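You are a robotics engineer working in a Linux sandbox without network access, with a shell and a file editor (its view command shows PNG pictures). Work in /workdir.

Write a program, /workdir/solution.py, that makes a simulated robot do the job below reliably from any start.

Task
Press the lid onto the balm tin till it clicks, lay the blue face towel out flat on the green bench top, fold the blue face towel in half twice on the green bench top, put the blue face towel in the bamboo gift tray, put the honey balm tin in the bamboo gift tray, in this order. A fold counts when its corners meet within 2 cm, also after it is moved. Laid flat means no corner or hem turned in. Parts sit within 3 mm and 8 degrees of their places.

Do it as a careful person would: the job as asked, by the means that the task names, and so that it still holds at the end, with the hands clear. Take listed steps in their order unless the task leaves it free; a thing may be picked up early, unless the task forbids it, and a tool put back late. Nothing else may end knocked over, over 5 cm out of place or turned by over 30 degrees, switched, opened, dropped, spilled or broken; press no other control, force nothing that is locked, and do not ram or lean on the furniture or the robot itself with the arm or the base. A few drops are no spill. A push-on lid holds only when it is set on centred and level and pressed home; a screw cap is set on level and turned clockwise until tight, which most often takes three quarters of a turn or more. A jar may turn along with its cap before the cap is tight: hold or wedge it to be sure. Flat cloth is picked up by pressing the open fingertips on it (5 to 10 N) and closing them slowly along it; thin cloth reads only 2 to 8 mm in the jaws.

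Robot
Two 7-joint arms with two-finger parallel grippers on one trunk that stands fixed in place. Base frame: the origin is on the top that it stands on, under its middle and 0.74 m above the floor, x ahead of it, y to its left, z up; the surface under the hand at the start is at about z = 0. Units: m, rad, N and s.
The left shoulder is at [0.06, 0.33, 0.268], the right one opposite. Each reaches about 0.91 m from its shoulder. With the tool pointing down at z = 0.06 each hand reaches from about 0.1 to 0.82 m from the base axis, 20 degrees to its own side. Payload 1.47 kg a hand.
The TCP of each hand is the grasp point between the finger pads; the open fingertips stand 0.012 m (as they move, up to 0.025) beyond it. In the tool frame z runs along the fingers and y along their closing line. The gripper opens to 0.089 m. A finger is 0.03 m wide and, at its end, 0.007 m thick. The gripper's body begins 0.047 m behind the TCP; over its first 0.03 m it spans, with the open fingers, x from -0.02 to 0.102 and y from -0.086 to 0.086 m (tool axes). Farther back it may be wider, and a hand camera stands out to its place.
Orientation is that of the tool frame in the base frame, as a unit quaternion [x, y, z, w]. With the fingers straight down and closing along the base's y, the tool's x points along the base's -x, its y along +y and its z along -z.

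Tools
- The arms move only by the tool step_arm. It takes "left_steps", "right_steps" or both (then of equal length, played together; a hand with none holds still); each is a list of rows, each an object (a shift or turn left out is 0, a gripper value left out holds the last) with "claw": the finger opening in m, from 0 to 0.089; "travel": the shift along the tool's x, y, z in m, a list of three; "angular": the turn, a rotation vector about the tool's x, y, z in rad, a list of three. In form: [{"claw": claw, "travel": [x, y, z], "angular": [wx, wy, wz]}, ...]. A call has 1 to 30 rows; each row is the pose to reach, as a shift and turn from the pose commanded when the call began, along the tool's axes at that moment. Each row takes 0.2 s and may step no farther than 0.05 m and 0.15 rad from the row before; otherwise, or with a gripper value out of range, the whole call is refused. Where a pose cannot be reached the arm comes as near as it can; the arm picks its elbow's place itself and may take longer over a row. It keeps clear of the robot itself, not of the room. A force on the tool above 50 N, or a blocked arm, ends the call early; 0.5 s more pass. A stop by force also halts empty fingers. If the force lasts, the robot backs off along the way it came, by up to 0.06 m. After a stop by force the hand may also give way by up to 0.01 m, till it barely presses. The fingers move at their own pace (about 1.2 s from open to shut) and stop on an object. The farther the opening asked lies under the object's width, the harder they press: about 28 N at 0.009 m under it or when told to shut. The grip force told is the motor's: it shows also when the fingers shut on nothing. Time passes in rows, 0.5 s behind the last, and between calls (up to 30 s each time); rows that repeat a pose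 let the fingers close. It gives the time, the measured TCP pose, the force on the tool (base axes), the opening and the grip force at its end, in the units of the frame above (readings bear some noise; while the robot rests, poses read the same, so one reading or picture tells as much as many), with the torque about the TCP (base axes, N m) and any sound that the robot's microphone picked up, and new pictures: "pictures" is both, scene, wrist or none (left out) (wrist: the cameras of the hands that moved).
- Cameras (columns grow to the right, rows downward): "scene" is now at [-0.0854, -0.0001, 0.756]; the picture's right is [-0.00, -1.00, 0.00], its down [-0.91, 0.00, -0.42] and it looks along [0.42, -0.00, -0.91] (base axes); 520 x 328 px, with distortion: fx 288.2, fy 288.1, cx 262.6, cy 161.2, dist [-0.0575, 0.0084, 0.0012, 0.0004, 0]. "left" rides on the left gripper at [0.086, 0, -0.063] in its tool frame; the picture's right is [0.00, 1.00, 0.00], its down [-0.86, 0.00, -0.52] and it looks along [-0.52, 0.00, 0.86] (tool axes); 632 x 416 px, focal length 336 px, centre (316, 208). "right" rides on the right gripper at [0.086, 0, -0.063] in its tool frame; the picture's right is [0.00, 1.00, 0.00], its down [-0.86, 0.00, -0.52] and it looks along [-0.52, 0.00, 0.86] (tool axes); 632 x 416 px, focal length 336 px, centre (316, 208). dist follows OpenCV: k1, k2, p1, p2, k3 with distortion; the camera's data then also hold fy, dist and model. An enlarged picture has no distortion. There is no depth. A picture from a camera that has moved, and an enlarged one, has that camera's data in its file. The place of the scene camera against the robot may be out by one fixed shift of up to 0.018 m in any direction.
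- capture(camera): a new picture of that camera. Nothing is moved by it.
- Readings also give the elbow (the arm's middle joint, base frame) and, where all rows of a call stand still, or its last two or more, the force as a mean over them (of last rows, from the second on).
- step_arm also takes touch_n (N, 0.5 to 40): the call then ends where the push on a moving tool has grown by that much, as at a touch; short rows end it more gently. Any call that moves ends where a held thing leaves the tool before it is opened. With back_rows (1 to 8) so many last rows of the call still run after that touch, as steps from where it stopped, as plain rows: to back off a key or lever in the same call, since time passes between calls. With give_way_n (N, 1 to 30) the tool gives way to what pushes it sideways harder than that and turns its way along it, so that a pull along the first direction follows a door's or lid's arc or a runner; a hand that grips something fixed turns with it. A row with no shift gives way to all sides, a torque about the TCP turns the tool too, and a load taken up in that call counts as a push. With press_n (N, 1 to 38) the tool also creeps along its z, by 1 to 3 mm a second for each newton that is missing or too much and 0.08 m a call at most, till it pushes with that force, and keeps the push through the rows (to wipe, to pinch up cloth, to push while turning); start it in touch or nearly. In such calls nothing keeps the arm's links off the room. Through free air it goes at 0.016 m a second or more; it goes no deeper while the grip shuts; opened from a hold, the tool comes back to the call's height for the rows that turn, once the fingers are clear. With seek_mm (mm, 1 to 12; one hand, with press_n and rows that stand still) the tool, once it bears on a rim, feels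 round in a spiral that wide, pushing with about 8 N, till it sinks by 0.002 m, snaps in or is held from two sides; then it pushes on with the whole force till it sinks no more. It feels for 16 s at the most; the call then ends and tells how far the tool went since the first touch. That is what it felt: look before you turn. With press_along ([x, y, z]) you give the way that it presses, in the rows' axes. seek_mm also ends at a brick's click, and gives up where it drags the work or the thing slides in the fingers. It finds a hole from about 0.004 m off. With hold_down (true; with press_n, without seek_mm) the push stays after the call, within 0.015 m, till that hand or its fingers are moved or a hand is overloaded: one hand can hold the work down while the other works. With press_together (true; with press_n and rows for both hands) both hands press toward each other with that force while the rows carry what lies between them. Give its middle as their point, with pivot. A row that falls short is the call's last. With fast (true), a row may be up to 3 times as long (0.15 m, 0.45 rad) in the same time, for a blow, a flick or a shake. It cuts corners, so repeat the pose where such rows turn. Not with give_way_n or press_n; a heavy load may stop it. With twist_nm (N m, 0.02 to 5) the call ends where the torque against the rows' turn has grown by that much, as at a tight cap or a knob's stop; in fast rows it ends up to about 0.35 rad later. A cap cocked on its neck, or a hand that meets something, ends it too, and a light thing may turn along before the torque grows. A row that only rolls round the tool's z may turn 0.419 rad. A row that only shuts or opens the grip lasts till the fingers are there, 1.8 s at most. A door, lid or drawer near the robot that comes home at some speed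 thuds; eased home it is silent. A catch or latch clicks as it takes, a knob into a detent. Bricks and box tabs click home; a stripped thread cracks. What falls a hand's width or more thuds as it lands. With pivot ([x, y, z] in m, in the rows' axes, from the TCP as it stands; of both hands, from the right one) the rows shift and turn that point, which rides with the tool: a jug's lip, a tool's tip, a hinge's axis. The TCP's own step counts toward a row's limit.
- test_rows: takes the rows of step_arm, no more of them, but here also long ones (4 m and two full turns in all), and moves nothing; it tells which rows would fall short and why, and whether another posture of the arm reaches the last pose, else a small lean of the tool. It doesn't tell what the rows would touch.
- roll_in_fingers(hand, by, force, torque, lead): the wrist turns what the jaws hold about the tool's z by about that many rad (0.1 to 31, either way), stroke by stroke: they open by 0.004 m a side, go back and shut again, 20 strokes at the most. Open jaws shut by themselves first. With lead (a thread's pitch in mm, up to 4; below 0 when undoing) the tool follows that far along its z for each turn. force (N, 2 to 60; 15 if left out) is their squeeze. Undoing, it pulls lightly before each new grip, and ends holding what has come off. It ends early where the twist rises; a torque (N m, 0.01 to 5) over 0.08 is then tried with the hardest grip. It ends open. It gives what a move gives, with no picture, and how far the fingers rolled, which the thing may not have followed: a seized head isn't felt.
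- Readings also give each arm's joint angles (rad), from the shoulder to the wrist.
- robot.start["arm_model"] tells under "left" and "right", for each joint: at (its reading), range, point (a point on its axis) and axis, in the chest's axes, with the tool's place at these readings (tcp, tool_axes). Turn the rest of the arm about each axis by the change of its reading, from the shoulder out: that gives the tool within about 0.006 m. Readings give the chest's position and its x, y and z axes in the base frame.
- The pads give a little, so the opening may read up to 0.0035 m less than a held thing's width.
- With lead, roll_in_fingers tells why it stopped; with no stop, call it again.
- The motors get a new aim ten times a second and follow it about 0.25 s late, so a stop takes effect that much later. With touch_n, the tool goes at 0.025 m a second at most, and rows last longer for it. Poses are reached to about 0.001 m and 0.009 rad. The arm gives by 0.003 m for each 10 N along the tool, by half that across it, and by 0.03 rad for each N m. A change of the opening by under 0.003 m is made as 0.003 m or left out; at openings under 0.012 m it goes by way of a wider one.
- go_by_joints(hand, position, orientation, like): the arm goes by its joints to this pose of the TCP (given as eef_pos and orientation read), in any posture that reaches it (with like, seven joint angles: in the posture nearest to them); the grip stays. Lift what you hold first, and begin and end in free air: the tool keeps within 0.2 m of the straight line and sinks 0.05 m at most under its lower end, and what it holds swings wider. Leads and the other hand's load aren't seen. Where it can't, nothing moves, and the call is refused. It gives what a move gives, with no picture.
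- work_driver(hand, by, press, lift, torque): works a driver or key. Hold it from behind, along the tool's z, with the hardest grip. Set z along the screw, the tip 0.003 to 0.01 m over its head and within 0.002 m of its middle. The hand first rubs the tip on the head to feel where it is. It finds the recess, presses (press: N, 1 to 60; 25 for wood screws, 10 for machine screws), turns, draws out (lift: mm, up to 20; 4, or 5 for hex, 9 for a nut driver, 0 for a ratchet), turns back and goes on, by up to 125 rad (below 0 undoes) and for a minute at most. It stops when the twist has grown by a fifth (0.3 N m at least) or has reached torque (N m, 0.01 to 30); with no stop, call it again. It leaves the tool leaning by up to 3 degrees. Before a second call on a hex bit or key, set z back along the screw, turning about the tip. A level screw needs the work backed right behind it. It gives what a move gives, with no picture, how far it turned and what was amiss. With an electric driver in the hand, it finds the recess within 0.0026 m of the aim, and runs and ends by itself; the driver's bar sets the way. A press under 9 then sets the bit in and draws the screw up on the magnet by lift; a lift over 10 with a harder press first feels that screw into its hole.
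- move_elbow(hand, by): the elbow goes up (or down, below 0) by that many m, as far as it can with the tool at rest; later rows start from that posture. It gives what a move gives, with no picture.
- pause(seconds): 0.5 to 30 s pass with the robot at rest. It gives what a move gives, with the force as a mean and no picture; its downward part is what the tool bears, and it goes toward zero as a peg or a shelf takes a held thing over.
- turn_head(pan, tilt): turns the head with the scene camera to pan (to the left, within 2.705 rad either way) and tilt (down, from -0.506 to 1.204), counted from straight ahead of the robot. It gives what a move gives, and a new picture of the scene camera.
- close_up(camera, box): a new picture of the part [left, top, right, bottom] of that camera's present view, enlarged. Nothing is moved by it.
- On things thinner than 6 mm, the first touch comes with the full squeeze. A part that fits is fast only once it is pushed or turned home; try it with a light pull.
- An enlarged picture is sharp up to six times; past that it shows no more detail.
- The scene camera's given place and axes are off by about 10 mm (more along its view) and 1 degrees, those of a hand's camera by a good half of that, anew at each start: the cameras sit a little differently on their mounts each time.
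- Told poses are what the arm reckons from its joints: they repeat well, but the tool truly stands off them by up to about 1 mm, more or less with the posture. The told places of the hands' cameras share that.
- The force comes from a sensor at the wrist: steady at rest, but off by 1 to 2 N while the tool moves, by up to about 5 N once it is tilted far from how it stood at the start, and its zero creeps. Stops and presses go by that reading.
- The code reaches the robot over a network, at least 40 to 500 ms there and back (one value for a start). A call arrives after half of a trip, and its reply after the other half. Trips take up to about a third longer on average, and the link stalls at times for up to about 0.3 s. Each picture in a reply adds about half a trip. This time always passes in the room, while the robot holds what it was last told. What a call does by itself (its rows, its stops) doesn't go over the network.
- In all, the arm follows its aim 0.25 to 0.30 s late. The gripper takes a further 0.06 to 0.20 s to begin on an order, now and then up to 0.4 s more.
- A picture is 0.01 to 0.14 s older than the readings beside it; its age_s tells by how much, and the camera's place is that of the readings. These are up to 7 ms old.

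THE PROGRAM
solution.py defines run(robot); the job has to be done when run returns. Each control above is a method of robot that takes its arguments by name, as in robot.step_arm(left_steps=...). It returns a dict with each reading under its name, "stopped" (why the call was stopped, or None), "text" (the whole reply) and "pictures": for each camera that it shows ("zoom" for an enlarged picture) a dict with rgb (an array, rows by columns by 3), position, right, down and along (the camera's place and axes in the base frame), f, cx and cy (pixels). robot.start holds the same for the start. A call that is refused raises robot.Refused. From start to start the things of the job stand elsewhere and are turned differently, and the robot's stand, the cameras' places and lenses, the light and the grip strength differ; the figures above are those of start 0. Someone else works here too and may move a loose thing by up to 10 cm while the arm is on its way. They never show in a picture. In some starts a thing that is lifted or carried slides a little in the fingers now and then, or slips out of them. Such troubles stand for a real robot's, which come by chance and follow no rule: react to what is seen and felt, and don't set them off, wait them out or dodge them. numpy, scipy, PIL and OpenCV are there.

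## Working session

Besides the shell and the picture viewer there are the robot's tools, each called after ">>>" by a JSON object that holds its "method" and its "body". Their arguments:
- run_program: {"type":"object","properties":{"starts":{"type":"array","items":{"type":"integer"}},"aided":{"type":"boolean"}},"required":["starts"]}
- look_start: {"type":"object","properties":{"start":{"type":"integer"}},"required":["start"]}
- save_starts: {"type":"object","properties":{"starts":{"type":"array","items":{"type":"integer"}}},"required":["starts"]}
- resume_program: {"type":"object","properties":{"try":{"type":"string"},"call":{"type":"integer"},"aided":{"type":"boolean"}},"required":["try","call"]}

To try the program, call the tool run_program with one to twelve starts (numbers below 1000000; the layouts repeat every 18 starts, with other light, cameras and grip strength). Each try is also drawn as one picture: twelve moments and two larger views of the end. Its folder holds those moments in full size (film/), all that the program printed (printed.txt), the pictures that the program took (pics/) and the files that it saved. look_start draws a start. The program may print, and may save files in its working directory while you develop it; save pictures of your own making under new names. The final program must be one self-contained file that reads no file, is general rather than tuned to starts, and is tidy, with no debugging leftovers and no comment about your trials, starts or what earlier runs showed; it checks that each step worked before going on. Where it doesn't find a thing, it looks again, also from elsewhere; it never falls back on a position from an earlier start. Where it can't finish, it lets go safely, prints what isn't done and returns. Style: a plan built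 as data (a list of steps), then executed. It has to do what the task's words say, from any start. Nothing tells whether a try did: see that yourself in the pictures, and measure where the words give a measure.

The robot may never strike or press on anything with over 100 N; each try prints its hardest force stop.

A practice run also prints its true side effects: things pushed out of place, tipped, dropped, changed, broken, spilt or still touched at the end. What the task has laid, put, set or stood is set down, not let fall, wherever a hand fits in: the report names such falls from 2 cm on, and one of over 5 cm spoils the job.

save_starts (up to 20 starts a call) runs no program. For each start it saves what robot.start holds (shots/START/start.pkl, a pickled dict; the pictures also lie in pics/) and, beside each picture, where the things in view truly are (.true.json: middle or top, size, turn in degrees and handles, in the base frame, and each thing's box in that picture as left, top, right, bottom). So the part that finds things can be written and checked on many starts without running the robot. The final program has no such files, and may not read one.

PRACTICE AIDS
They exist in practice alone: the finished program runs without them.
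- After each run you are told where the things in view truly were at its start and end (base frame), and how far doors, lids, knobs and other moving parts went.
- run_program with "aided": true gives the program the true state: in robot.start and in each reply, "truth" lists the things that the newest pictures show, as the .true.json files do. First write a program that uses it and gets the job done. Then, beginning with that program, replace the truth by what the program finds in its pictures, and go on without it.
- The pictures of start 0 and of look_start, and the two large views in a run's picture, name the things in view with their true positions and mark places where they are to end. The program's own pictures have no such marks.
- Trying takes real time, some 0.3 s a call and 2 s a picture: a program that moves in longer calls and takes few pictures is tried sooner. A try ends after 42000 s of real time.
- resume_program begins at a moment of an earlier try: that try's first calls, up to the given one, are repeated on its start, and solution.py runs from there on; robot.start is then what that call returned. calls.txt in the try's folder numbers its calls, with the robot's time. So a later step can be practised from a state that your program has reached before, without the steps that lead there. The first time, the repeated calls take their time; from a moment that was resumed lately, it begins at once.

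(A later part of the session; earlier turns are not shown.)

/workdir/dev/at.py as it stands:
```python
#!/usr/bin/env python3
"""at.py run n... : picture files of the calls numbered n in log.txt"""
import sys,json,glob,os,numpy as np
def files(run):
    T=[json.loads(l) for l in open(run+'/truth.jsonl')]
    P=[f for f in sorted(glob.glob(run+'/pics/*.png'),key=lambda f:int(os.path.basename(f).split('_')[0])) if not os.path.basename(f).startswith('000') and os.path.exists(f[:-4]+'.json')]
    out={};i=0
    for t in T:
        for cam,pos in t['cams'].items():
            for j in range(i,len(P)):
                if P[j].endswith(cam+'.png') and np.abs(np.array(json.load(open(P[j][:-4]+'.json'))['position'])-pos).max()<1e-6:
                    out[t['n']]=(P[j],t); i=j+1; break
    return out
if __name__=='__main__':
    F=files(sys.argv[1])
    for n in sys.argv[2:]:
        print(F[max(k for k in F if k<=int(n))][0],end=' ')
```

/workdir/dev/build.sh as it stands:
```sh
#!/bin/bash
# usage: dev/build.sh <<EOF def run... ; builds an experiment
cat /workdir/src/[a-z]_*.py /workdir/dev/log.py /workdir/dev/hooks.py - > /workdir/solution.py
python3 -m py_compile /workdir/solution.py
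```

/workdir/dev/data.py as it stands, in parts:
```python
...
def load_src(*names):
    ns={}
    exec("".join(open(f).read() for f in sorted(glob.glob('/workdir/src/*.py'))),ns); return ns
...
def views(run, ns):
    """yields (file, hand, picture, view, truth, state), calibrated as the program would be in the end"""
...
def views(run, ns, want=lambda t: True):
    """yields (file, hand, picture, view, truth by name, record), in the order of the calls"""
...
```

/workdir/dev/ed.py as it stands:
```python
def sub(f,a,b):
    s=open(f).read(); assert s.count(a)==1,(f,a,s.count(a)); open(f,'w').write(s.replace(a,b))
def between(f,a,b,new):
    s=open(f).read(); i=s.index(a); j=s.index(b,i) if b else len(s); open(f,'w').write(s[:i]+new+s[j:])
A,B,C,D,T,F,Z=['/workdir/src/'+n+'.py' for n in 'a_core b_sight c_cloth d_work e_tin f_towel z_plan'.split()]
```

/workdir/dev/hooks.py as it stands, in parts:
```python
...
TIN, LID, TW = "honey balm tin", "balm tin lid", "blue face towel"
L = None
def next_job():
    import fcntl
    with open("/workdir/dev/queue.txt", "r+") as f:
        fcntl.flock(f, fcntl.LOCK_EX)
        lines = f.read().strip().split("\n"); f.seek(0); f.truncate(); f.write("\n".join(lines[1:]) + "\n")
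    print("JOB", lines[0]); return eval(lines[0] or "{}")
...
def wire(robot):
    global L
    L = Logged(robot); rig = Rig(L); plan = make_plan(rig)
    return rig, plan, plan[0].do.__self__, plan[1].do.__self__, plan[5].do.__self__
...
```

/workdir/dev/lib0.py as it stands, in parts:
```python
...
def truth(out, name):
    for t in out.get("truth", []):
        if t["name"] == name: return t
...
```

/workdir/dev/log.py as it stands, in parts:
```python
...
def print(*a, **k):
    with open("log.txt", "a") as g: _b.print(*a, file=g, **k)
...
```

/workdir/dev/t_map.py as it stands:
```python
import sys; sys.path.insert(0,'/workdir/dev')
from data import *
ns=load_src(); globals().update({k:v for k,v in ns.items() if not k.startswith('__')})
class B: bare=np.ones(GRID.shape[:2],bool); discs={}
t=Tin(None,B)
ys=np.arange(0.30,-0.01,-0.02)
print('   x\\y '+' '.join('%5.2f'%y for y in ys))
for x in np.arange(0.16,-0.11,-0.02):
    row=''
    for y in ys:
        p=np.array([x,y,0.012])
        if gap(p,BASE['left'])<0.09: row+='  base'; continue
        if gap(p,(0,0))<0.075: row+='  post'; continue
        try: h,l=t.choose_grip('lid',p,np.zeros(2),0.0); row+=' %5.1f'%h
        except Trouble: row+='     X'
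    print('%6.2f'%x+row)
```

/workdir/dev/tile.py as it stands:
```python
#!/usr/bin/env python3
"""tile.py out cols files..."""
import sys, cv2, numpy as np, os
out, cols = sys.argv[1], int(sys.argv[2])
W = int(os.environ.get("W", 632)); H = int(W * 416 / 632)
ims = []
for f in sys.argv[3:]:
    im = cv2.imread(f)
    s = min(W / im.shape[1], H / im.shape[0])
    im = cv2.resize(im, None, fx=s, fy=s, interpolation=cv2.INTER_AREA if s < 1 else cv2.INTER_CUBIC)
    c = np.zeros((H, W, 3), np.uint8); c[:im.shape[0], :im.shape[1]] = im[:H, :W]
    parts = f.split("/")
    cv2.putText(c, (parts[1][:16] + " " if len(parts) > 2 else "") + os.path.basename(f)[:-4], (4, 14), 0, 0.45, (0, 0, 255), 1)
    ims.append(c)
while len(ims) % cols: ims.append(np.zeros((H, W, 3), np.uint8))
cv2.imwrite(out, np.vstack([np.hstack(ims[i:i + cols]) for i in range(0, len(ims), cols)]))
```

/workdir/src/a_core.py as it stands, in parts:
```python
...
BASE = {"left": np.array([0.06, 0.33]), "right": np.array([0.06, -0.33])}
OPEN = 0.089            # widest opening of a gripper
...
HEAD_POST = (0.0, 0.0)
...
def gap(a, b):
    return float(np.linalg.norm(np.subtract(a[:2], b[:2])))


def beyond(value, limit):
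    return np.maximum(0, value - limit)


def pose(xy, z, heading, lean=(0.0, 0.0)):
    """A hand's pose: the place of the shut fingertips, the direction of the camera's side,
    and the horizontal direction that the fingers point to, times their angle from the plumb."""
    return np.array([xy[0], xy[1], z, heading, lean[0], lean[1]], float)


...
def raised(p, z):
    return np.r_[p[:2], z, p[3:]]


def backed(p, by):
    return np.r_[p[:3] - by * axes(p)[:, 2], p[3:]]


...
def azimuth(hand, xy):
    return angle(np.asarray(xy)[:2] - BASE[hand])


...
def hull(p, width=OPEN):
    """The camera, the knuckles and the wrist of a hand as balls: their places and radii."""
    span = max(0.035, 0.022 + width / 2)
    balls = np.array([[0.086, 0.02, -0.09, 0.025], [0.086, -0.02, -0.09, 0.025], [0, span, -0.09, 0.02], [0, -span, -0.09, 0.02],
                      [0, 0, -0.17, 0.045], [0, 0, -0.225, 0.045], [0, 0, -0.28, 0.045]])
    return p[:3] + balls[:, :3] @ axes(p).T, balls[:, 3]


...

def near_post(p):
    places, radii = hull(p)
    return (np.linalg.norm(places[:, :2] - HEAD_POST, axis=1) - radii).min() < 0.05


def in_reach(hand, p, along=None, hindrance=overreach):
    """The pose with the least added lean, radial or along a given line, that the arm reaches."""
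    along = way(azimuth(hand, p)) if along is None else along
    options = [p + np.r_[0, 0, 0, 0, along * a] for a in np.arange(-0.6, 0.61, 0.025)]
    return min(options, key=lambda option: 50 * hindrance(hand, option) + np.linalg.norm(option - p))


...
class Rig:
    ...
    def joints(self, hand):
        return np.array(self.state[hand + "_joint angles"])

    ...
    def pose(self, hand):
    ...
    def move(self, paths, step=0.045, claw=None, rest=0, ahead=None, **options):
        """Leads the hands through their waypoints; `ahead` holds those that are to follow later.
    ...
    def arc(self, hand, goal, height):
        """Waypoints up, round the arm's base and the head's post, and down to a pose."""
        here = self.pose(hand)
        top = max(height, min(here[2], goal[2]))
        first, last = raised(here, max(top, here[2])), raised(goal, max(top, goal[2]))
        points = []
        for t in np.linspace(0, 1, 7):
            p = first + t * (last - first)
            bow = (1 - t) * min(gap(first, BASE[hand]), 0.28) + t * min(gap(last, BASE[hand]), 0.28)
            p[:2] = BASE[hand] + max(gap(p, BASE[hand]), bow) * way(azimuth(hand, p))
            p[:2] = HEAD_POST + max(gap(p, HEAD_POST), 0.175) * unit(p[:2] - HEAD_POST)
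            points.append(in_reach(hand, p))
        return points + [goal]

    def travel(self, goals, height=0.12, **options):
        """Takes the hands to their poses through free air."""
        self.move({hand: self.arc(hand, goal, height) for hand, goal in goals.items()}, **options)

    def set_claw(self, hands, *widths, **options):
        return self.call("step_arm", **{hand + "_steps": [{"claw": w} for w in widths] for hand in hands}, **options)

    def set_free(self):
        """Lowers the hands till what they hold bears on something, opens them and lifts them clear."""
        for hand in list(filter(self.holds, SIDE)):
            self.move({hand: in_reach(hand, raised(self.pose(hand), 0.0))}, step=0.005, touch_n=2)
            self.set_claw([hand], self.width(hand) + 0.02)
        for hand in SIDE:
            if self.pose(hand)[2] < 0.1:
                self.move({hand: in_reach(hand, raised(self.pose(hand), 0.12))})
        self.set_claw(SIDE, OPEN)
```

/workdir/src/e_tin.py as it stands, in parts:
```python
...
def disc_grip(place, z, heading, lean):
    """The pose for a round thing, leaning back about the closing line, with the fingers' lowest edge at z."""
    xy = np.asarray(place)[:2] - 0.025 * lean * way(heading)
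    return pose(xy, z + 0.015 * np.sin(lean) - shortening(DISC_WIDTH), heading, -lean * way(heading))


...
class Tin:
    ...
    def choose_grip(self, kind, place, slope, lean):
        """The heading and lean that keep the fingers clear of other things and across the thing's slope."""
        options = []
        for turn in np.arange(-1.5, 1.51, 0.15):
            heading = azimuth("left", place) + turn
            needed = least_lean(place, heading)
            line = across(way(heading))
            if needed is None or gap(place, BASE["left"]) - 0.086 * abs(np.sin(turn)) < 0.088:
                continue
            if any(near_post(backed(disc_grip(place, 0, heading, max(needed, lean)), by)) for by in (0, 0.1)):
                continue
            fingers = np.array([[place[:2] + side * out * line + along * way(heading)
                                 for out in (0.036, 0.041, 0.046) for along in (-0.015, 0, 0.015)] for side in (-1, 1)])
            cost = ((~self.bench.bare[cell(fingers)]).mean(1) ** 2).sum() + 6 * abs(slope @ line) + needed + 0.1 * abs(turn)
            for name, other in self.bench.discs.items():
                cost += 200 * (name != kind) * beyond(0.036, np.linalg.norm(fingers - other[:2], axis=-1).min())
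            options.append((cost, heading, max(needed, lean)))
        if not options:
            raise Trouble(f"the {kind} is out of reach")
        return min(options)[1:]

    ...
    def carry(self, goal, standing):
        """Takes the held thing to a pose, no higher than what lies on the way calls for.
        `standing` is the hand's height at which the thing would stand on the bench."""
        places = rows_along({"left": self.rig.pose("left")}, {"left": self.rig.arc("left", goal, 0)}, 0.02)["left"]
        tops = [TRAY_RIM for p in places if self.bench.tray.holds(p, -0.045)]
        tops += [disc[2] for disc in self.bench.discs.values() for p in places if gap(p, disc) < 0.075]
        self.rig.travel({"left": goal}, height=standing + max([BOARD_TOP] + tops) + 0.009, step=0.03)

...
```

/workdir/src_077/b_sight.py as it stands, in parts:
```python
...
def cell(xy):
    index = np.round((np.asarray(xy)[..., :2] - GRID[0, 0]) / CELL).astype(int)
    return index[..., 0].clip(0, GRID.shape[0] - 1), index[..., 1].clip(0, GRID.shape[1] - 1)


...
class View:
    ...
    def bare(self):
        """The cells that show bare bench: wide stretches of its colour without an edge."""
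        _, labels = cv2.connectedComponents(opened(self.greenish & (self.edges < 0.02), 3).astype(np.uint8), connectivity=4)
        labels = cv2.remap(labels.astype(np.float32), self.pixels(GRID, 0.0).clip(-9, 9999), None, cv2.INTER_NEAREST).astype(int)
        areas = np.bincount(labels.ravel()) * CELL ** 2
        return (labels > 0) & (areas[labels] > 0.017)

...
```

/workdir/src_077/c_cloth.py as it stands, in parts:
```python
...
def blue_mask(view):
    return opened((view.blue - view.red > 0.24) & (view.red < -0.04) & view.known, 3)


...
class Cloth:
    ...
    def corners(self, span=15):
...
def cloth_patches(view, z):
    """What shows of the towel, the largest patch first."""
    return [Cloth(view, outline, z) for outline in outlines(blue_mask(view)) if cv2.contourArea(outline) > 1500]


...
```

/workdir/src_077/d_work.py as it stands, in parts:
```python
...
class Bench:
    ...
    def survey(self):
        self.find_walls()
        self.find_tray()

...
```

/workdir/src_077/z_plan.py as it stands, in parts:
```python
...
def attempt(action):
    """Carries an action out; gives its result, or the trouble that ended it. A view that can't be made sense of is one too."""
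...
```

```bash
cd /workdir && cat > /tmp/w.py <<'EOF'
exec(open('dev/ed.py').read())
sub(A,'''def near_post(p):
    places, radii = hull(p)
    return (np.linalg.norm(places[:, :2] - HEAD_POST, axis=1) - radii).min() < 0.05
''','''def room_to_post(p):
    places, radii = hull(p)
    return (np.linalg.norm(places[:, :2] - HEAD_POST, axis=1) - radii).min()
''')
sub(T,'''            if any(near_post(backed(disc_grip(place, 0, heading, max(needed, lean)), by)) for by in (0, 0.1)):
                continue
''','''            room = min(room_to_post(backed(disc_grip(place, 0, heading, max(needed, lean)), by)) for by in (0, 0.1))
            if room < 0.027:
                continue
''')
sub(T,'''            cost = ((~self.bench.bare[cell(fingers)]).mean(1) ** 2).sum() + 6 * abs(slope @ line) + needed + 0.1 * abs(turn)
''','''            cost = (((~self.bench.bare[cell(fingers)]).mean(1) ** 2).sum() + 6 * abs(slope @ line) + needed + 0.1 * abs(turn)
                    + 30 * beyond(0.05, room))
''')
EOF
python3 /tmp/w.py; grep -n near_post src/*.py dev/*.py; python3 dev/t_map.py; cat > dev/post_run.py <<'EOF'
def run(robot):
    r, plan, b, t, w = wire(robot)
    job = next_job(); b.survey(); b.bare[:] = True
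    spot = np.array([0.3, 0.12]); home = azimuth("left", spot)
    for xy in job["places"]:
        place = np.r_[xy, 0.012]
        def go():
            r.travel({"left": backed(disc_grip(spot, 0.02, home, 0), 0.09)}, claw=OPEN)
            heading, lean = t.choose_grip("lid", place, np.zeros(2), 0.0)
            X[:] = [round(heading, 2), round(lean, 2), "hover"]
            r.travel({"left": in_reach("left", backed(disc_grip(place, place[2], heading, lean), 0.09))}, claw=OPEN, rest=1)
            grip = disc_grip(place, 0.004, heading, lean); X[2] = "grip"
            r.move({"left": r.arc("left", backed(grip, 0.07), 0) + [backed(grip, 0.0185)]}, claw=0.074)
            X[2] = "down"; touched = r.move({"left": grip}, step=0.004, touch_n=3)
            X.append("err %.1f %s" % (1000 * np.linalg.norm(r.pose("left")[:3] - grip[:3]), touched))
            r.set_claw(["left"], 0.054); X[2] = "carry"
            down = raised(disc_grip(spot, 0, home, lean), r.pose("left")[2])
            t.carry(raised(down, down[2] + 0.019), down[2]); X[2] = "ok"
        X[:] = []
        out = attempt(go)
        _b.print(xy, X, out or "")
        if out: attempt(r.set_free)
X = []
EOF
dev/build.sh < dev/post_run.py
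```

```text
   x\y  0.30  0.28  0.26  0.24  0.22  0.20  0.18  0.16  0.14  0.12  0.10  0.08  0.06  0.04  0.02 -0.00
  0.16  -0.3  -0.5  -0.6  -0.7  -0.8  -0.9  -1.0  -1.0  -1.1  -1.1  -1.2  -1.2  -1.2  -1.2  -1.3  -1.3
  0.14  base  -0.6  -0.7  -0.8  -0.9  -1.0  -1.1  -1.1  -1.2  -1.2  -1.2  -1.3  -1.3  -1.3  -1.3  -1.3
  0.12  base  base  -0.9  -1.0  -1.1  -1.1  -1.2  -1.2  -1.3  -1.3  -1.3  -1.3  -1.4  -1.7  -0.9  -0.9
  0.10  base  base  base  -1.2  -1.2  -1.3  -1.3  -1.3  -1.4  -1.4  -1.4  -1.4  -1.6  -0.4  -0.5  -0.7
  0.08  base  base  base  -1.4  -1.4  -1.4  -1.4  -1.5  -1.5  -1.3  -1.3  -1.3  -0.1  -0.3  -0.5  -0.8
  0.06  base  base  base     X  -1.4  -1.4  -1.4  -1.3  -1.3  -1.1  -1.1  -1.3  -0.1  post  post  post
  0.04  base  base  base     X     X  -1.3  -1.3  -1.1  -1.1  -1.1  -1.1  -1.1  post  post  post  post
  0.02  base  base  base  -2.0  -2.1  -2.2  -2.3  -2.4  -2.5  -0.9  -0.8  -2.8  post  post  post  post
  0.00  base  base  -2.3  -2.2  -2.1  -2.0  -2.1  -2.2  -2.3  -2.4  -0.6     X  post  post  post  post
 -0.02  base  -2.6  -2.4  -2.3  -2.2  -2.1  -2.1  -2.2  -2.3  -2.4  -2.4  -2.2  post  post  post  post
 -0.04  -2.9  -2.7  -2.5  -2.4  -2.3  -2.2  -2.2  -2.1  -2.1  -2.2  -2.1  -3.5  post  post  post  post
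 -0.06  -2.9  -2.7  -2.6  -2.5  -2.4  -2.3  -2.2  -2.2  -2.1  -2.1  -2.1  -3.4  -3.2  post  post  post
 -0.08  -2.9  -2.8  -2.7  -2.6  -2.5  -2.4  -2.3  -2.3  -2.2  -2.2  -2.0  -3.0  -3.1  -2.9  -2.6  -2.4
 -0.10  -3.0  -2.8  -2.7  -2.6  -2.5  -2.5  -2.4  -2.3  -2.3  -2.2  -2.2  -1.8  -1.5  -2.7  -2.6  -2.5
```

```bash
cd /workdir && cat > dev/queue.txt <<'EOF'
dict(places=[(-0.007,0.155),(0.02,0.14),(0.04,0.12),(0.0,0.12),(-0.02,0.12),(-0.04,0.16),(0.02,0.12),(0.02,0.10),(0.04,0.08),(0.0,0.10)])
dict(places=[(0.06,0.10),(0.06,0.06),(0.08,0.04),(0.10,0.0),(0.10,0.06),(0.12,0.04),(0.06,0.14),(0.04,0.16),(0.02,0.18),(0.02,0.22)])
dict(places=[(0.06,0.22),(0.0,0.24),(-0.02,0.26),(-0.04,0.30),(-0.04,0.20),(0.10,0.24),(0.14,0.26),(-0.04,0.10),(-0.02,0.09),(0.04,0.20)])
EOF
```

```text
(no output)
```

>>> {"method": "run_program", "body": {"starts": [3,21,39], "aided": true}}

```text
start 3: the program ran to its end; ended at 181 s after 76 calls; force stops 0; side effects: none; picture: runs/078_start3/film.png
truly, at the start (base frame, m): balm tin lid middle [0.151, 0.538, 0.006], turned -61.0 degrees; blue face towel middle [0.414, -0.185, 0.02], its own corners [[0.368, -0.078, 0.007], [0.47, -0.101, 0.003], [0.469, -0.121, 0.003], [0.298, -0.256, 0.003]], 28% lying open; green bench top top [0.315, 0.105, 0.0], turned -90.0 degrees; bamboo gift tray inside top [0.464, 0.383, 0.005], turned 6.0 degrees; honey balm tin middle [0.227, 0.342, 0.022], turned -132.0 degrees
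truly, at the end (base frame, m): balm tin lid middle [0.151, 0.538, 0.006], turned -61.0 degrees; blue face towel middle [0.414, -0.185, 0.02], its own corners [[0.368, -0.078, 0.007], [0.47, -0.101, 0.003], [0.469, -0.121, 0.003], [0.298, -0.256, 0.003]], 28% lying open; green bench top top [0.315, 0.105, 0.0], turned -90.0 degrees; bamboo gift tray inside top [0.464, 0.383, 0.005], turned 6.0 degrees; honey balm tin middle [0.227, 0.342, 0.022], turned -132.0 degrees; balm board middle [0.257, 0.4, 0.005], turned -90.0 degrees; bamboo gift tray middle [0.464, 0.383, 0.014], turned 6.0 degrees
(0.06, 0.1) [np.float64(-1.12), np.float64(0.0), 'ok', 'err 0.5 False'] 
(0.06, 0.06) [np.float64(-0.07), np.float64(0.0), 'grip'] stopped in row 14 (left hand): the arm was blocked (arm near the robot's body); the commanded pose is now the measured one
(0.08, 0.04) [np.float64(-0.3), np.float64(0.0), 'ok', 'err 0.9 False'] 
(0.1, 0.0) [np.float64(-0.7), np.float64(0.0), 'ok', 'err 0.7 False'] 
(0.1, 0.06) [np.float64(-1.57), np.float64(0.0), 'ok', 'err 0.6 False'] 
(0.12, 0.04) [np.float64(-1.67), np.float64(0.0), 'ok', 'err 0.8 False'] 
(0.06, 0.14) [np.float64(-1.27), np.float64(0.15), 'ok', 'err 0.6 False'] 
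(0.04, 0.16) [np.float64(-1.09), np.float64(0.28), 'ok', 'err 0.5 False'] 
(0.02, 0.18) [np.float64(-2.28), np.float64(0.32), 'ok', 'err 0.8 False'] 
(0.02, 0.22) [np.float64(-2.07), np.float64(0.48), 'ok', 'err 0.4 False']

start 21: the program ran to its end; ended at 172 s after 65 calls; force stops 0; side effects: none; picture: runs/078_start21/film.png
truly, at the start (base frame, m): balm tin lid middle [0.151, 0.538, 0.006], turned -61.0 degrees; blue face towel middle [0.414, -0.185, 0.02], its own corners [[0.368, -0.078, 0.007], [0.47, -0.101, 0.003], [0.469, -0.121, 0.003], [0.298, -0.256, 0.003]], 28% lying open; green bench top top [0.315, 0.105, 0.0], turned -90.0 degrees; bamboo gift tray inside top [0.464, 0.383, 0.005], turned 6.0 degrees; honey balm tin middle [0.227, 0.342, 0.022], turned -132.0 degrees
truly, at the end (base frame, m): balm tin lid middle [0.151, 0.538, 0.006], turned -61.0 degrees; blue face towel middle [0.414, -0.185, 0.02], its own corners [[0.368, -0.078, 0.007], [0.47, -0.101, 0.003], [0.469, -0.121, 0.003], [0.298, -0.256, 0.003]], 28% lying open; green bench top top [0.315, 0.105, 0.0], turned -90.0 degrees; bamboo gift tray inside top [0.464, 0.383, 0.005], turned 6.0 degrees; honey balm tin middle [0.227, 0.342, 0.022], turned -132.0 degrees; balm board middle [0.257, 0.4, 0.005], turned -90.0 degrees; bamboo gift tray middle [0.464, 0.383, 0.014], turned 6.0 degrees
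(0.06, 0.22) [np.float64(-1.42), np.float64(0.5), 'ok', 'err 0.3 False'] 
(0.0, 0.24) [np.float64(-2.16), np.float64(0.5), 'ok', 'err 0.8 False'] 
(-0.02, 0.26) [np.float64(-2.42), np.float64(0.52), 'carry', 'err 0.7 False'] a hand fell short
(-0.04, 0.3) [] a hand fell short
(-0.04, 0.2) [np.float64(-2.23), np.float64(0.28), 'ok', 'err 0.7 False'] 
(0.1, 0.24) [np.float64(-1.15), np.float64(0.55), 'ok', 'err 0.5 False'] 
(0.14, 0.26) [np.float64(-0.72), np.float64(0.52), 'ok', 'err 1.1 False'] 
(-0.04, 0.1) [np.float64(-2.13), np.float64(0.0), 'ok', 'err 0.8 False'] 
(-0.02, 0.09) [np.float64(-2.34), np.float64(0.0), 'grip'] stopped in row 12 (left hand): the arm was blocked (arm near the robot's body); the commanded pose is now the measured one
(0.04, 0.2) [np.float64(-1.27), np.float64(0.43), 'ok', 'err 0.5 False']

start 39: the program ran to its end; ended at 187 s after 66 calls; force stops 0; side effects: none; picture: runs/078_start39/film.png
truly, at the start (base frame, m): balm tin lid middle [0.151, 0.538, 0.006], turned -61.0 degrees; blue face towel middle [0.414, -0.185, 0.02], its own corners [[0.368, -0.078, 0.007], [0.47, -0.101, 0.003], [0.469, -0.121, 0.003], [0.298, -0.256, 0.003]], 28% lying open; green bench top top [0.315, 0.105, 0.0], turned -90.0 degrees; bamboo gift tray inside top [0.464, 0.383, 0.005], turned 6.0 degrees; honey balm tin middle [0.227, 0.342, 0.022], turned -132.0 degrees
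truly, at the end (base frame, m): blue face towel middle [0.414, -0.185, 0.02], its own corners [[0.368, -0.078, 0.007], [0.47, -0.101, 0.003], [0.469, -0.121, 0.003], [0.298, -0.256, 0.003]], 28% lying open; green bench top top [0.315, 0.105, 0.0], turned -90.0 degrees; bamboo gift tray inside top [0.464, 0.383, 0.005], turned 6.0 degrees; honey balm tin middle [0.227, 0.342, 0.022], turned -132.0 degrees; balm board middle [0.257, 0.4, 0.005], turned -90.0 degrees; bamboo gift tray middle [0.464, 0.383, 0.014], turned 6.0 degrees
(-0.007, 0.155) [np.float64(-2.24), np.float64(0.18), 'ok', 'err 0.4 False'] 
(0.02, 0.14) [np.float64(-2.53), np.float64(0.18), 'ok', 'err 0.4 False'] 
(0.04, 0.12) [np.float64(-1.07), np.float64(0.08), 'ok', 'err 0.9 False'] 
(0.0, 0.12) [np.float64(-2.45), np.float64(0.05), 'ok', 'err 0.2 False'] 
(-0.02, 0.12) [np.float64(-2.38), np.float64(0.02), 'ok', 'err 0.6 False'] 
(-0.04, 0.16) [np.float64(-2.1), np.float64(0.12), 'ok', 'err 0.8 False'] 
(0.02, 0.12) [np.float64(-0.86), np.float64(0.08), 'ok', 'err 0.7 False'] 
(0.02, 0.1) [np.float64(-0.84), np.float64(0.0), 'ok', 'err 0.8 False'] 
(0.04, 0.08) [np.float64(-1.05), np.float64(0.0), 'grip'] stopped in row 12 (left hand): the arm was blocked (arm near the robot's body); the commanded pose is now the measured one
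(0.0, 0.1) [np.float64(-0.63), np.float64(0.0), 'ok', 'err 0.8 False']
```

```bash
cd /workdir && grep -v go_by runs/078_start21/log.txt | cut -c1-260; python3 - <<'EOF'
import json,numpy as np
np.set_printoptions(precision=3,suppress=True,linewidth=200)
for l in open('runs/078_start21/rows.jsonl'):
    r=json.loads(l)
    if 22<=r['n']<=34:
        R=np.array(r['rows']['left']); print(r['n'],len(R),'first',R[0],'last',R[-1],'q1',np.array(r['q1']['left']))
EOF
```

```text
JOB dict(places=[(0.06,0.22),(0.0,0.24),(-0.02,0.26),(-0.04,0.30),(-0.04,0.20),(0.10,0.24),(0.14,0.26),(-0.04,0.10),(-0.02,0.09),(0.04,0.20)])
   walls [ 0.702 -0.49 ] tray [0.467 0.381] [0.216 0.339] 6.4254841804504395 zone [0.58  0.101]
   [25] step_arm  ["left hand out of reach, approached as far as the arm can: row 1 (row 1: the arm would meet the robot's body; short by 0.017 m and 0.0 rad)"]
  trouble: a hand fell short
   [26] step_arm  ["left hand out of reach, approached as far as the arm can: row 1 (row 1: the arm would meet the robot's body; short by 0.036 m and 0.0 rad)"]
  trouble: a hand fell short
   [27] step_arm  ["left hand out of reach, approached as far as the arm can: row 1 (row 1: the arm would meet the robot's body; short by 0.036 m and 0.0 rad)"]
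  trouble: a hand fell short
   [56] step_arm stopped in row 12 (left hand): the arm was blocked (arm near the robot's body); the commanded pose is now the measured one ["left hand out of reach, approached as far as the arm can: row 12 (row 12: the arm would meet the robot's body; short b
  trouble: stopped in row 12 (left hand): the arm was blocked (arm near the robot's body); the commanded pose is now the measured one
22 10 first [-0.044  0.238  0.094 -2.42   0.393  0.341] last [-0.017  0.263  0.025 -2.423  0.395  0.346] q1 [ 1.709 -0.529  0.864  3.     0.424  1.112 -0.34 ]
23 5 first [-0.016  0.264  0.022 -2.424  0.395  0.348] last [-0.01   0.269  0.009 -2.423  0.395  0.346] q1 [ 1.836 -0.422  0.723  3.047  0.335  0.991 -0.246]
25 20 first [-0.01   0.268  0.028 -2.42   0.398  0.343] last [ 0.29   0.129  0.028 -0.719 -0.395  0.346] q1 [ 1.841 -0.435  0.719  3.047  0.339  1.005 -0.251]
26 3 first [-0.009  0.268  0.047 -2.42   0.396  0.342] last [-0.009  0.268  0.12  -2.42   0.396  0.342] q1 [ 1.841 -0.435  0.719  3.047  0.339  1.005 -0.25 ]
27 22 first [-0.009  0.268  0.047 -2.42   0.398  0.343] last [ 0.3    0.12   0.107 -0.719  0.     0.   ] q1 [ 1.841 -0.435  0.719  3.047  0.339  1.005 -0.25 ]
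28 3 first [-0.009  0.268  0.047 -2.42   0.398  0.343] last [-0.009  0.268  0.12  -2.42   0.398  0.343] q1 [ 1.908 -0.874  0.524  2.909  0.258  1.567 -0.333]
30 20 first [-0.009  0.268  0.12  -2.42   0.398  0.343] last [ 0.3    0.12   0.107 -0.719  0.     0.   ] q1 [ 0.787 -0.372 -0.07   2.709 -0.035  0.806  0.03 ]
31 16 first [ 0.3    0.12   0.12  -0.718  0.    -0.   ] last [-0.051  0.186  0.1   -2.227  0.168  0.218] q1 [ 1.777 -0.716  0.476  2.876  0.288  1.223 -0.267]
32 10 first [-0.051  0.188  0.1   -2.232  0.172  0.22 ] last [-0.039  0.202  0.023 -2.227  0.168  0.218] q1 [ 1.78  -0.529  0.564  3.039  0.368  0.88  -0.26 ]
33 5 first [-0.038  0.202  0.019 -2.223  0.164  0.217] last [-0.036  0.205  0.005 -2.227  0.168  0.218] q1 [ 1.775 -0.456  0.586  3.065  0.375  0.784 -0.26 ]
```

```bash
cd /workdir && cat > /tmp/w.py <<'EOF'
exec(open('dev/ed.py').read())
sub(A,'''max(gap(p, BASE[hand]), bow) * way''','''max(gap(p, BASE[hand]), bow, 0.125) * way''')
sub(A,'''                self.move({hand: in_reach(hand, raised(self.pose(hand), 0.12))})
''','''                self.move({hand: self.arc(hand, self.pose(hand), 0.12)[0]})
''')
sub(T,'''            if room < 0.027:
''','''            if room < 0.027 or gap(place, HEAD_POST) < 0.097:
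''')
EOF
python3 /tmp/w.py; for s in 428 440 424; do echo == $s; grep -n -B7 -A7 "trouble" runs/077_start$s/log.txt | grep -v -E "go_by|OWN" | cut -c1-210; done
```

```text
== 428
80-fold the towel in half again
81-   sight right [0.55  0.148] -> [0.552 0.156] [-176.  -84.]
82-[131] t=263.2 real=717  | r [ 0.505  0.142  0.084  0.056  0.006 -0.134] F[-0.1, 0.5, 0.5] w=0.0455 g=0.1
84-   grips {'right': ([0.508, 0.137, 0.0, 0.053, 0.01, -0.135], 0.046)}
85-[136] t=271.3 real=750 pinched | r [ 0.51   0.124  0.004  0.059  0.02  -0.268] F[-0.6, -0.1, 7.1] w=0.0076 g=18.6
87:  trouble: the towel's corner is not where it showed
88-[144] t=287.1 real=809 lies_in 4 True quad [ 0.422 -0.066  0.574 -0.056  0.581 -0.262  0.435 -0.272] sides [0.152 0.207 0.146 0.207] stray 0.0038 spread 0.255
90-put the towel in the tray
91-   sight left [ 0.574 -0.056] -> [ 0.574 -0.05 ] [-176.  -87.]
92-[149] t=297.3 real=817  | l [ 0.515 -0.085  0.084  0.06   0.004 -0.13 ] F[-0.2, -0.7, 0.3] w=0.0884 g=0.0
94-   grips {'left': ([0.516, -0.09, 0.0, 0.065, 0.008, -0.13], 0.088)}
== 440
129-[198] t=466.9 real=1455 pinched | r [ 0.442 -0.138  0.005  0.002  0.01  -0.265] F[0.1, -0.1, 8.0] w=0.0082 g=22.6
131-   sight right [ 0.496 -0.531] -> [ 0.501 -0.523] [  90. -177.]
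132-[200] t=473.2 real=1488  | r [ 0.448 -0.482  0.04   0.008 -0.192  0.447] F[-0.9, -0.8, -0.7] w=0.0066 g=19.3
134-[202] t=475.3 real=1495 releasing | r [ 0.453 -0.493  0.032  0.002 -0.233  0.444] F[-1.2, -0.7, -0.9] w=0.0066 g=19.9
136:  trouble: the right hand would come too near to a wall
137-[207] t=485.2 real=1511 lies_in 4 True quad [ 0.344 -0.324  0.494 -0.318  0.502 -0.526  0.356 -0.531] sides [0.151 0.209 0.146 0.207] stray 0.0038 spread 0.256
139-put the towel in the tray
140-   sight right [ 0.494 -0.318] -> [ 0.495 -0.317] [-177.  -87.]
141-[213] t=498.1 real=1519  | r [ 0.434 -0.345  0.084  0.044  0.001 -0.128] F[0.3, 1.2, 0.6] w=0.0889 g=0.1
143-   grips {'right': ([0.437, -0.356, 0.0, 0.043, 0.008, -0.13], 0.088)}
== 424
2-find the bench's edges and the tray
5-   walls [ 0.69  -0.493] tray [0.455 0.433] [0.216 0.339] -0.9827651977539062 zone [0.58 0.1 ]
6-stand the tin on the bench
7-[18] t=40.1 real=36 sight tin [0.296 0.307 0.027] [-0.017  0.413]
8-      honey balm tin [0.298, 0.31, 0.021] tilt 22
9:  trouble: the left hand holds neither tin nor lid
10-stand the tin on the bench
11-[27] t=55.4 real=51 sight tin [0.212 0.245 0.019] [-0.007  0.022]
12-      honey balm tin [0.217, 0.242, 0.013] tilt 0
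13-[42] t=85.4 real=82 sight tin [0.282 0.549 0.022] [-0.004  0.016]
14-      honey balm tin [0.285, 0.551, 0.013] tilt 0
15-set the lid on the tin
16-[44] t=88.4 real=85 sight lid [0.165 0.497 0.015] [-0.005 -0.01 ]
```

```bash
cd /workdir && python3 dev/at.py runs/077_start428 138 139; sed -n 14,32p runs/068_start424/calls.txt | tr '\n' ';'; echo; sed -n 14,32p runs/077_start424/calls.txt | tr '\n' ';'; python3 - <<'EOF'
import json
for l in open('runs/077_start424/truth.jsonl'):
    t=json.loads(l)
    if t['n']<45: print(t['n'],[(x['name'],x['centre']) for x in t['truth'] if x['name'] in('balm board','honey balm tin')])
EOF
W=632 python3 dev/tile.py v/a.png 2 $(python3 dev/at.py runs/077_start428 138 139 | head -1) runs/068_start424/film.png
```

```text
runs/077_start428/pics/167_right.png runs/077_start428/pics/167_right.png 14 33.0 s capture;15 36.0 s step_arm;16 36.2 s capture;17 40.2 s step_arm;18 40.4 s capture;19 42.8 s step_arm;20 45.0 s step_arm;21 46.7 s step_arm;22 49.9 s step_arm;23 50.8 s step_arm;24 52.4 s step_arm;25 53.7 s step_arm;26 55.2 s step_arm;27 57.8 s step_arm;28 58.2 s capture;29 60.9 s step_arm;30 61.1 s capture;31 62.5 s step_arm;32 64.6 s step_arm;
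14 32.9 s capture;15 35.9 s step_arm;16 36.1 s capture;17 40.1 s step_arm;18 40.3 s capture;19 42.7 s step_arm;20 44.9 s step_arm;21 46.6 s step_arm;22 48.0 s step_arm;23 49.9 s step_arm;24 52.5 s step_arm;25 52.6 s capture;26 55.4 s step_arm;27 55.6 s capture;28 57.4 s step_arm;29 59.6 s step_arm;30 61.7 s step_arm;31 65.5 s step_arm;32 68.2 s step_arm;5 [('honey balm tin', [0.298, 0.31, 0.021]), ('balm board', [0.257, 0.4, 0.005])]
8 [('honey balm tin', [0.298, 0.31, 0.021]), ('balm board', [0.257, 0.4, 0.005])]
10 [('honey balm tin', [0.298, 0.31, 0.021]), ('balm board', [0.257, 0.4, 0.005])]
12 [('honey balm tin', [0.298, 0.31, 0.021]), ('balm board', [0.257, 0.4, 0.005])]
14 [('honey balm tin', [0.298, 0.31, 0.021]), ('balm board', [0.257, 0.4, 0.005])]
16 [('honey balm tin', [0.298, 0.31, 0.021]), ('balm board', [0.257, 0.4, 0.005])]
18 [('honey balm tin', [0.298, 0.31, 0.021]), ('balm board', [0.257, 0.4, 0.005])]
25 [('honey balm tin', [0.217, 0.242, 0.013]), ('balm board', [0.272, 0.402, 0.005])]
27 [('honey balm tin', [0.217, 0.242, 0.013]), ('balm board', [0.272, 0.402, 0.005])]
42 [('honey balm tin', [0.285, 0.551, 0.013]), ('balm board', [0.272, 0.402, 0.005])]
44 [('honey balm tin', [0.285, 0.551, 0.013]), ('balm board', [0.272, 0.402, 0.005])]
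```

View /workdir/v/a.png

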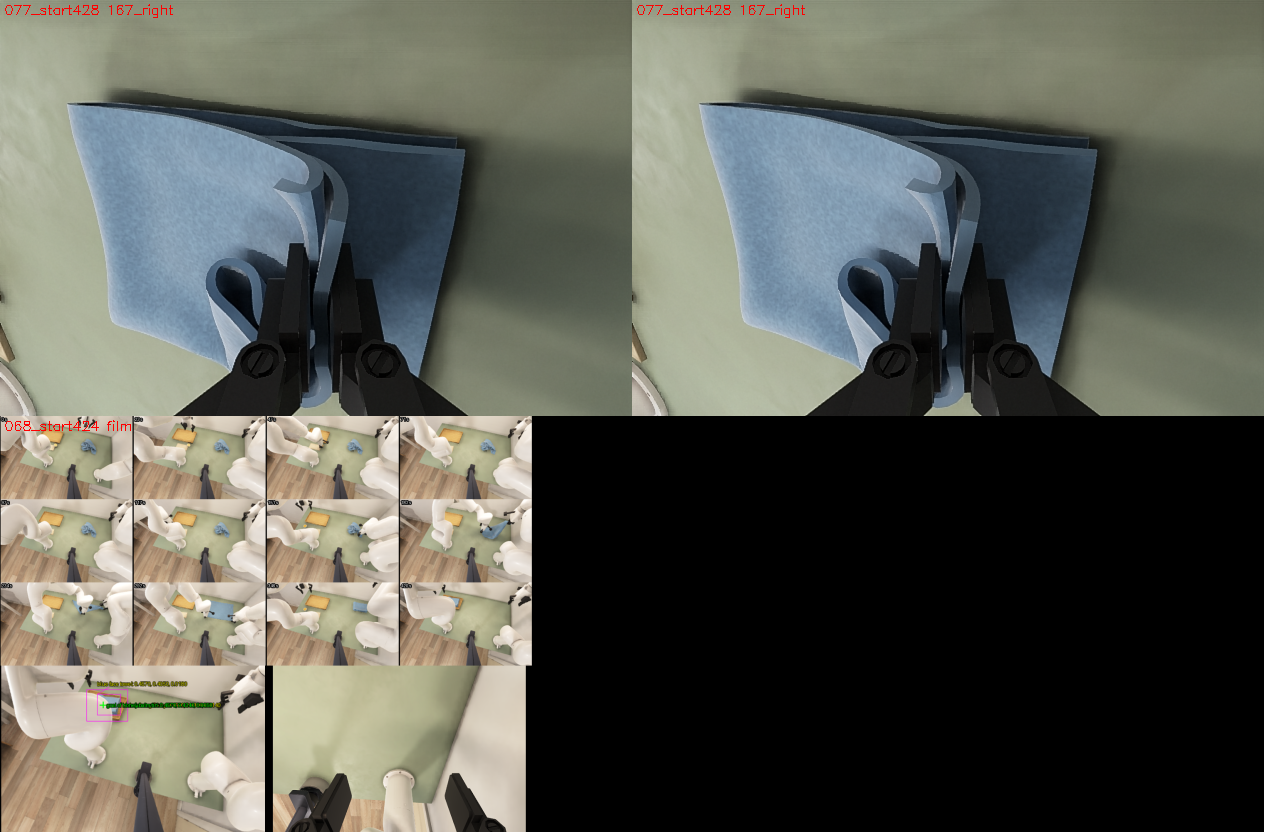

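```bash
cd /workdir && cat > /tmp/t.py <<'EOF'
import sys; sys.path.insert(0,'/workdir/dev')
from data import *
ns=load_src(); globals().update({k:v for k,v in ns.items() if not k.startswith('__')})
np.set_printoptions(precision=3,suppress=True)
for f,h,p,v,T,t in views('runs/077_start428',ns,lambda t:t['n'] in (138,139)):
    if h!='right': continue
    im=p['rgb'].copy(); m=blue_mask(v)
    a=im.copy(); a[m]=(255,0,0); a[~v.known]=(0,255,0)
    cv2.imwrite('v/a.png',np.hstack([im,a])[...,::-1])
    print(f,[(c.place,c.inward) for patch in cloth_patches(v,0.008) for c in patch.corners(24)], T['blue face towel']['own_corners'])
EOF
python3 /tmp/t.py; dev/build.sh <<'EOF'
def run(robot):
    r, plan, b, t, w = wire(robot)
    L.capture(camera="left"); L.capture(camera="scene")
    _b.print(np.round(r.pose("left"), 3), L.last["left_width"], L.last["left_wrist_force"], np.round(r.joints("left"), 2), L.last["left_elbow"], r.pose("right"), L.last["right_elbow"], robot.start.get("text", "")[:300])
    for n in (TIN, "balm board"): _b.print(L.truths.get(n))
EOF
```

```text
runs/077_start428/pics/167_right.png [(array([ 0.565, -0.032]), array([-0.601, -0.799])), (array([ 0.39 , -0.028]), array([ 0.705, -0.71 ]))] [[0.57, -0.211, 0.053], [0.57, -0.237, 0.066], [0.58, -0.26, 0.014], [0.583, -0.256, 0.003]]
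```

View /workdir/v/a.png

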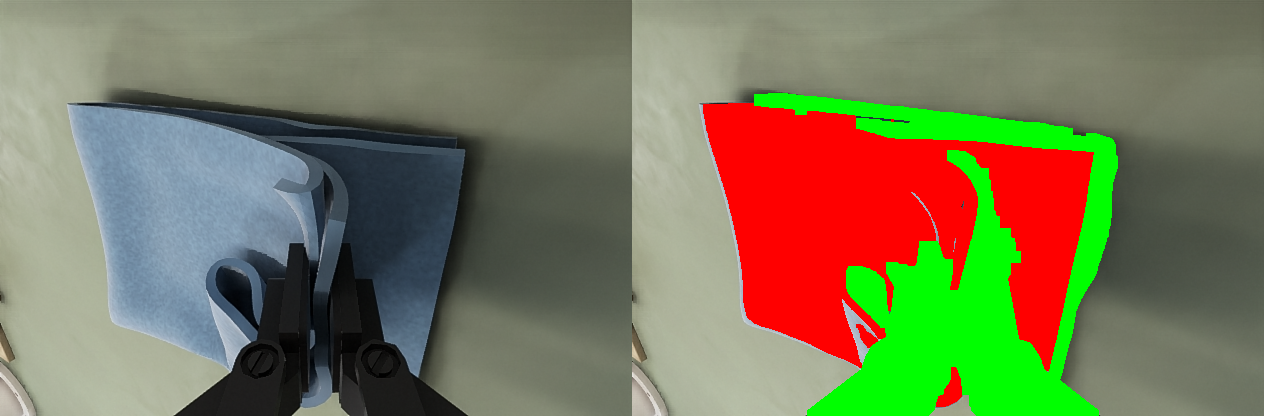

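>>> {"method": "resume_program", "body": {"try": "068_start424", "call": 21, "aided": true}}

```text
start 424: the program ran to its end; ended at 47 s after 2 calls; force stops 0; side effects: balm board is still touched; balm tin is still touched; picture: runs/079_start424/film.png
truly, at the start (base frame, m): balm tin lid middle [0.165, 0.496, 0.006], turned 64.0 degrees; blue face towel middle [0.418, -0.145, 0.021], its own corners [[0.37, -0.051, 0.015], [0.466, -0.057, 0.003], [0.456, -0.074, 0.013], [0.312, -0.262, 0.003]], 26% lying open; green bench top top [0.314, 0.105, 0.0], turned -90.0 degrees; bamboo gift tray inside top [0.457, 0.434, 0.005], turned -1.0 degrees; honey balm tin middle [0.298, 0.31, 0.021], turned 8.0 degrees
truly, at the end (base frame, m): blue face towel middle [0.418, -0.145, 0.021], its own corners [[0.37, -0.051, 0.015], [0.466, -0.057, 0.003], [0.456, -0.074, 0.013], [0.312, -0.262, 0.003]], 26% lying open; green bench top top [0.314, 0.105, 0.0], turned -90.0 degrees; honey balm tin middle [0.296, 0.306, 0.02], turned 12.0 degrees; balm board middle [0.259, 0.4, 0.004], turned -89.0 degrees; bamboo gift tray middle [0.457, 0.434, 0.014], turned -1.0 degrees
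[ 0.296  0.306  0.008 -1.445  0.003  0.003] 0.0509 [-0.8, -0.2, 2.8] [ 0.24 -0.34 -0.2   3.06 -0.17  0.41 -1.23] [0.0149, 0.352, 0.562] [ 0.36  -0.3    0.301  0.106 -0.002  0.002] [-0.0329, -0.16, 0.494] clock: 46.7
left_eef_pos: [0.2958, 0.3063, 0.032]
left_orientation: [0.75, -0.661, 0.0, -0.002]
left_wrist_force: [-0.8, -0.2, 2.8]
left_mean force: [-0.5, -0.22, 1.82]
left_ft_torque: [0.03, 0.11, 0.01]
left_width: 0.0509
left_gripper_force: 27.4
left_joint angles: [0.243, -0.339, -0.197, 3.065, -0
{'name': 'honey balm tin', 'centre': [0.296, 0.306, 0.02], 'size': [0.051, 0.051, 0.026], 'yaw': 12.0, 'tilt': 18, 'foot_top_z': [-0.002, 0.041]}
{'name': 'balm board', 'centre': [0.259, 0.4, 0.004], 'size': [0.17, 0.085, 0.009], 'yaw': -89.0, 'tilt': 0, 'foot_top_z': [0.0, 0.009]}
```

>>> {"method": "resume_program", "body": {"try": "068_start424", "call": 22, "aided": true}}

```text
start 424: the program ran to its end; ended at 52 s after 2 calls; force stops 0; side effects: balm tin is still touched; picture: runs/080_start424/film.png
truly, at the start (base frame, m): balm tin lid middle [0.165, 0.496, 0.006], turned 64.0 degrees; blue face towel middle [0.418, -0.145, 0.021], its own corners [[0.37, -0.051, 0.015], [0.466, -0.057, 0.003], [0.456, -0.074, 0.013], [0.312, -0.262, 0.003]], 26% lying open; green bench top top [0.314, 0.105, 0.0], turned -90.0 degrees; bamboo gift tray inside top [0.457, 0.434, 0.005], turned -1.0 degrees; honey balm tin middle [0.298, 0.31, 0.021], turned 8.0 degrees
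truly, at the end (base frame, m): balm tin lid middle [0.165, 0.496, 0.006], turned 64.0 degrees; blue face towel middle [0.418, -0.145, 0.021], its own corners [[0.37, -0.051, 0.015], [0.466, -0.057, 0.003], [0.456, -0.074, 0.013], [0.312, -0.262, 0.003]], 26% lying open; green bench top top [0.314, 0.105, 0.0], turned -90.0 degrees; bamboo gift tray inside top [0.457, 0.434, 0.005], turned -1.0 degrees; honey balm tin middle [0.282, 0.551, 0.035], turned 139.0 degrees; balm board middle [0.259, 0.4, 0.005], turned -89.0 degrees; bamboo gift tray middle [0.457, 0.434, 0.014], turned -1.0 degrees
[0.282 0.551 0.023 0.784 0.    0.004] 0.0509 [0.1, -0.3, -0.6] [-0.52 -0.14 -0.28  2.81 -0.09  0.46  0.07] [0.0612, 0.3469, 0.5648] [ 0.36  -0.299  0.301  0.106 -0.002  0.002] [-0.0329, -0.1599, 0.494] clock: 51.5
left_eef_pos: [0.2821, 0.551, 0.0478]
left_orientation: [0.924, 0.382, 0.001, -0.002]
left_wrist_force: [0.1, -0.3, -0.6]
left_ft_torque: [0.03, 0.01, 0.01]
left_width: 0.0509
left_gripper_force: 27.8
left_joint angles: [-0.52, -0.138, -0.279, 2.808, -0.091, 0.463, 0.068]
left_elbow: [0.
{'name': 'honey balm tin', 'centre': [0.282, 0.551, 0.035], 'size': [0.051, 0.051, 0.026], 'yaw': 139.0, 'tilt': 17, 'foot_top_z': [0.014, 0.057]}
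{'name': 'balm board', 'centre': [0.259, 0.4, 0.005], 'size': [0.17, 0.085, 0.009], 'yaw': -89.0, 'tilt': 0, 'foot_top_z': [0.0, 0.009]}
```

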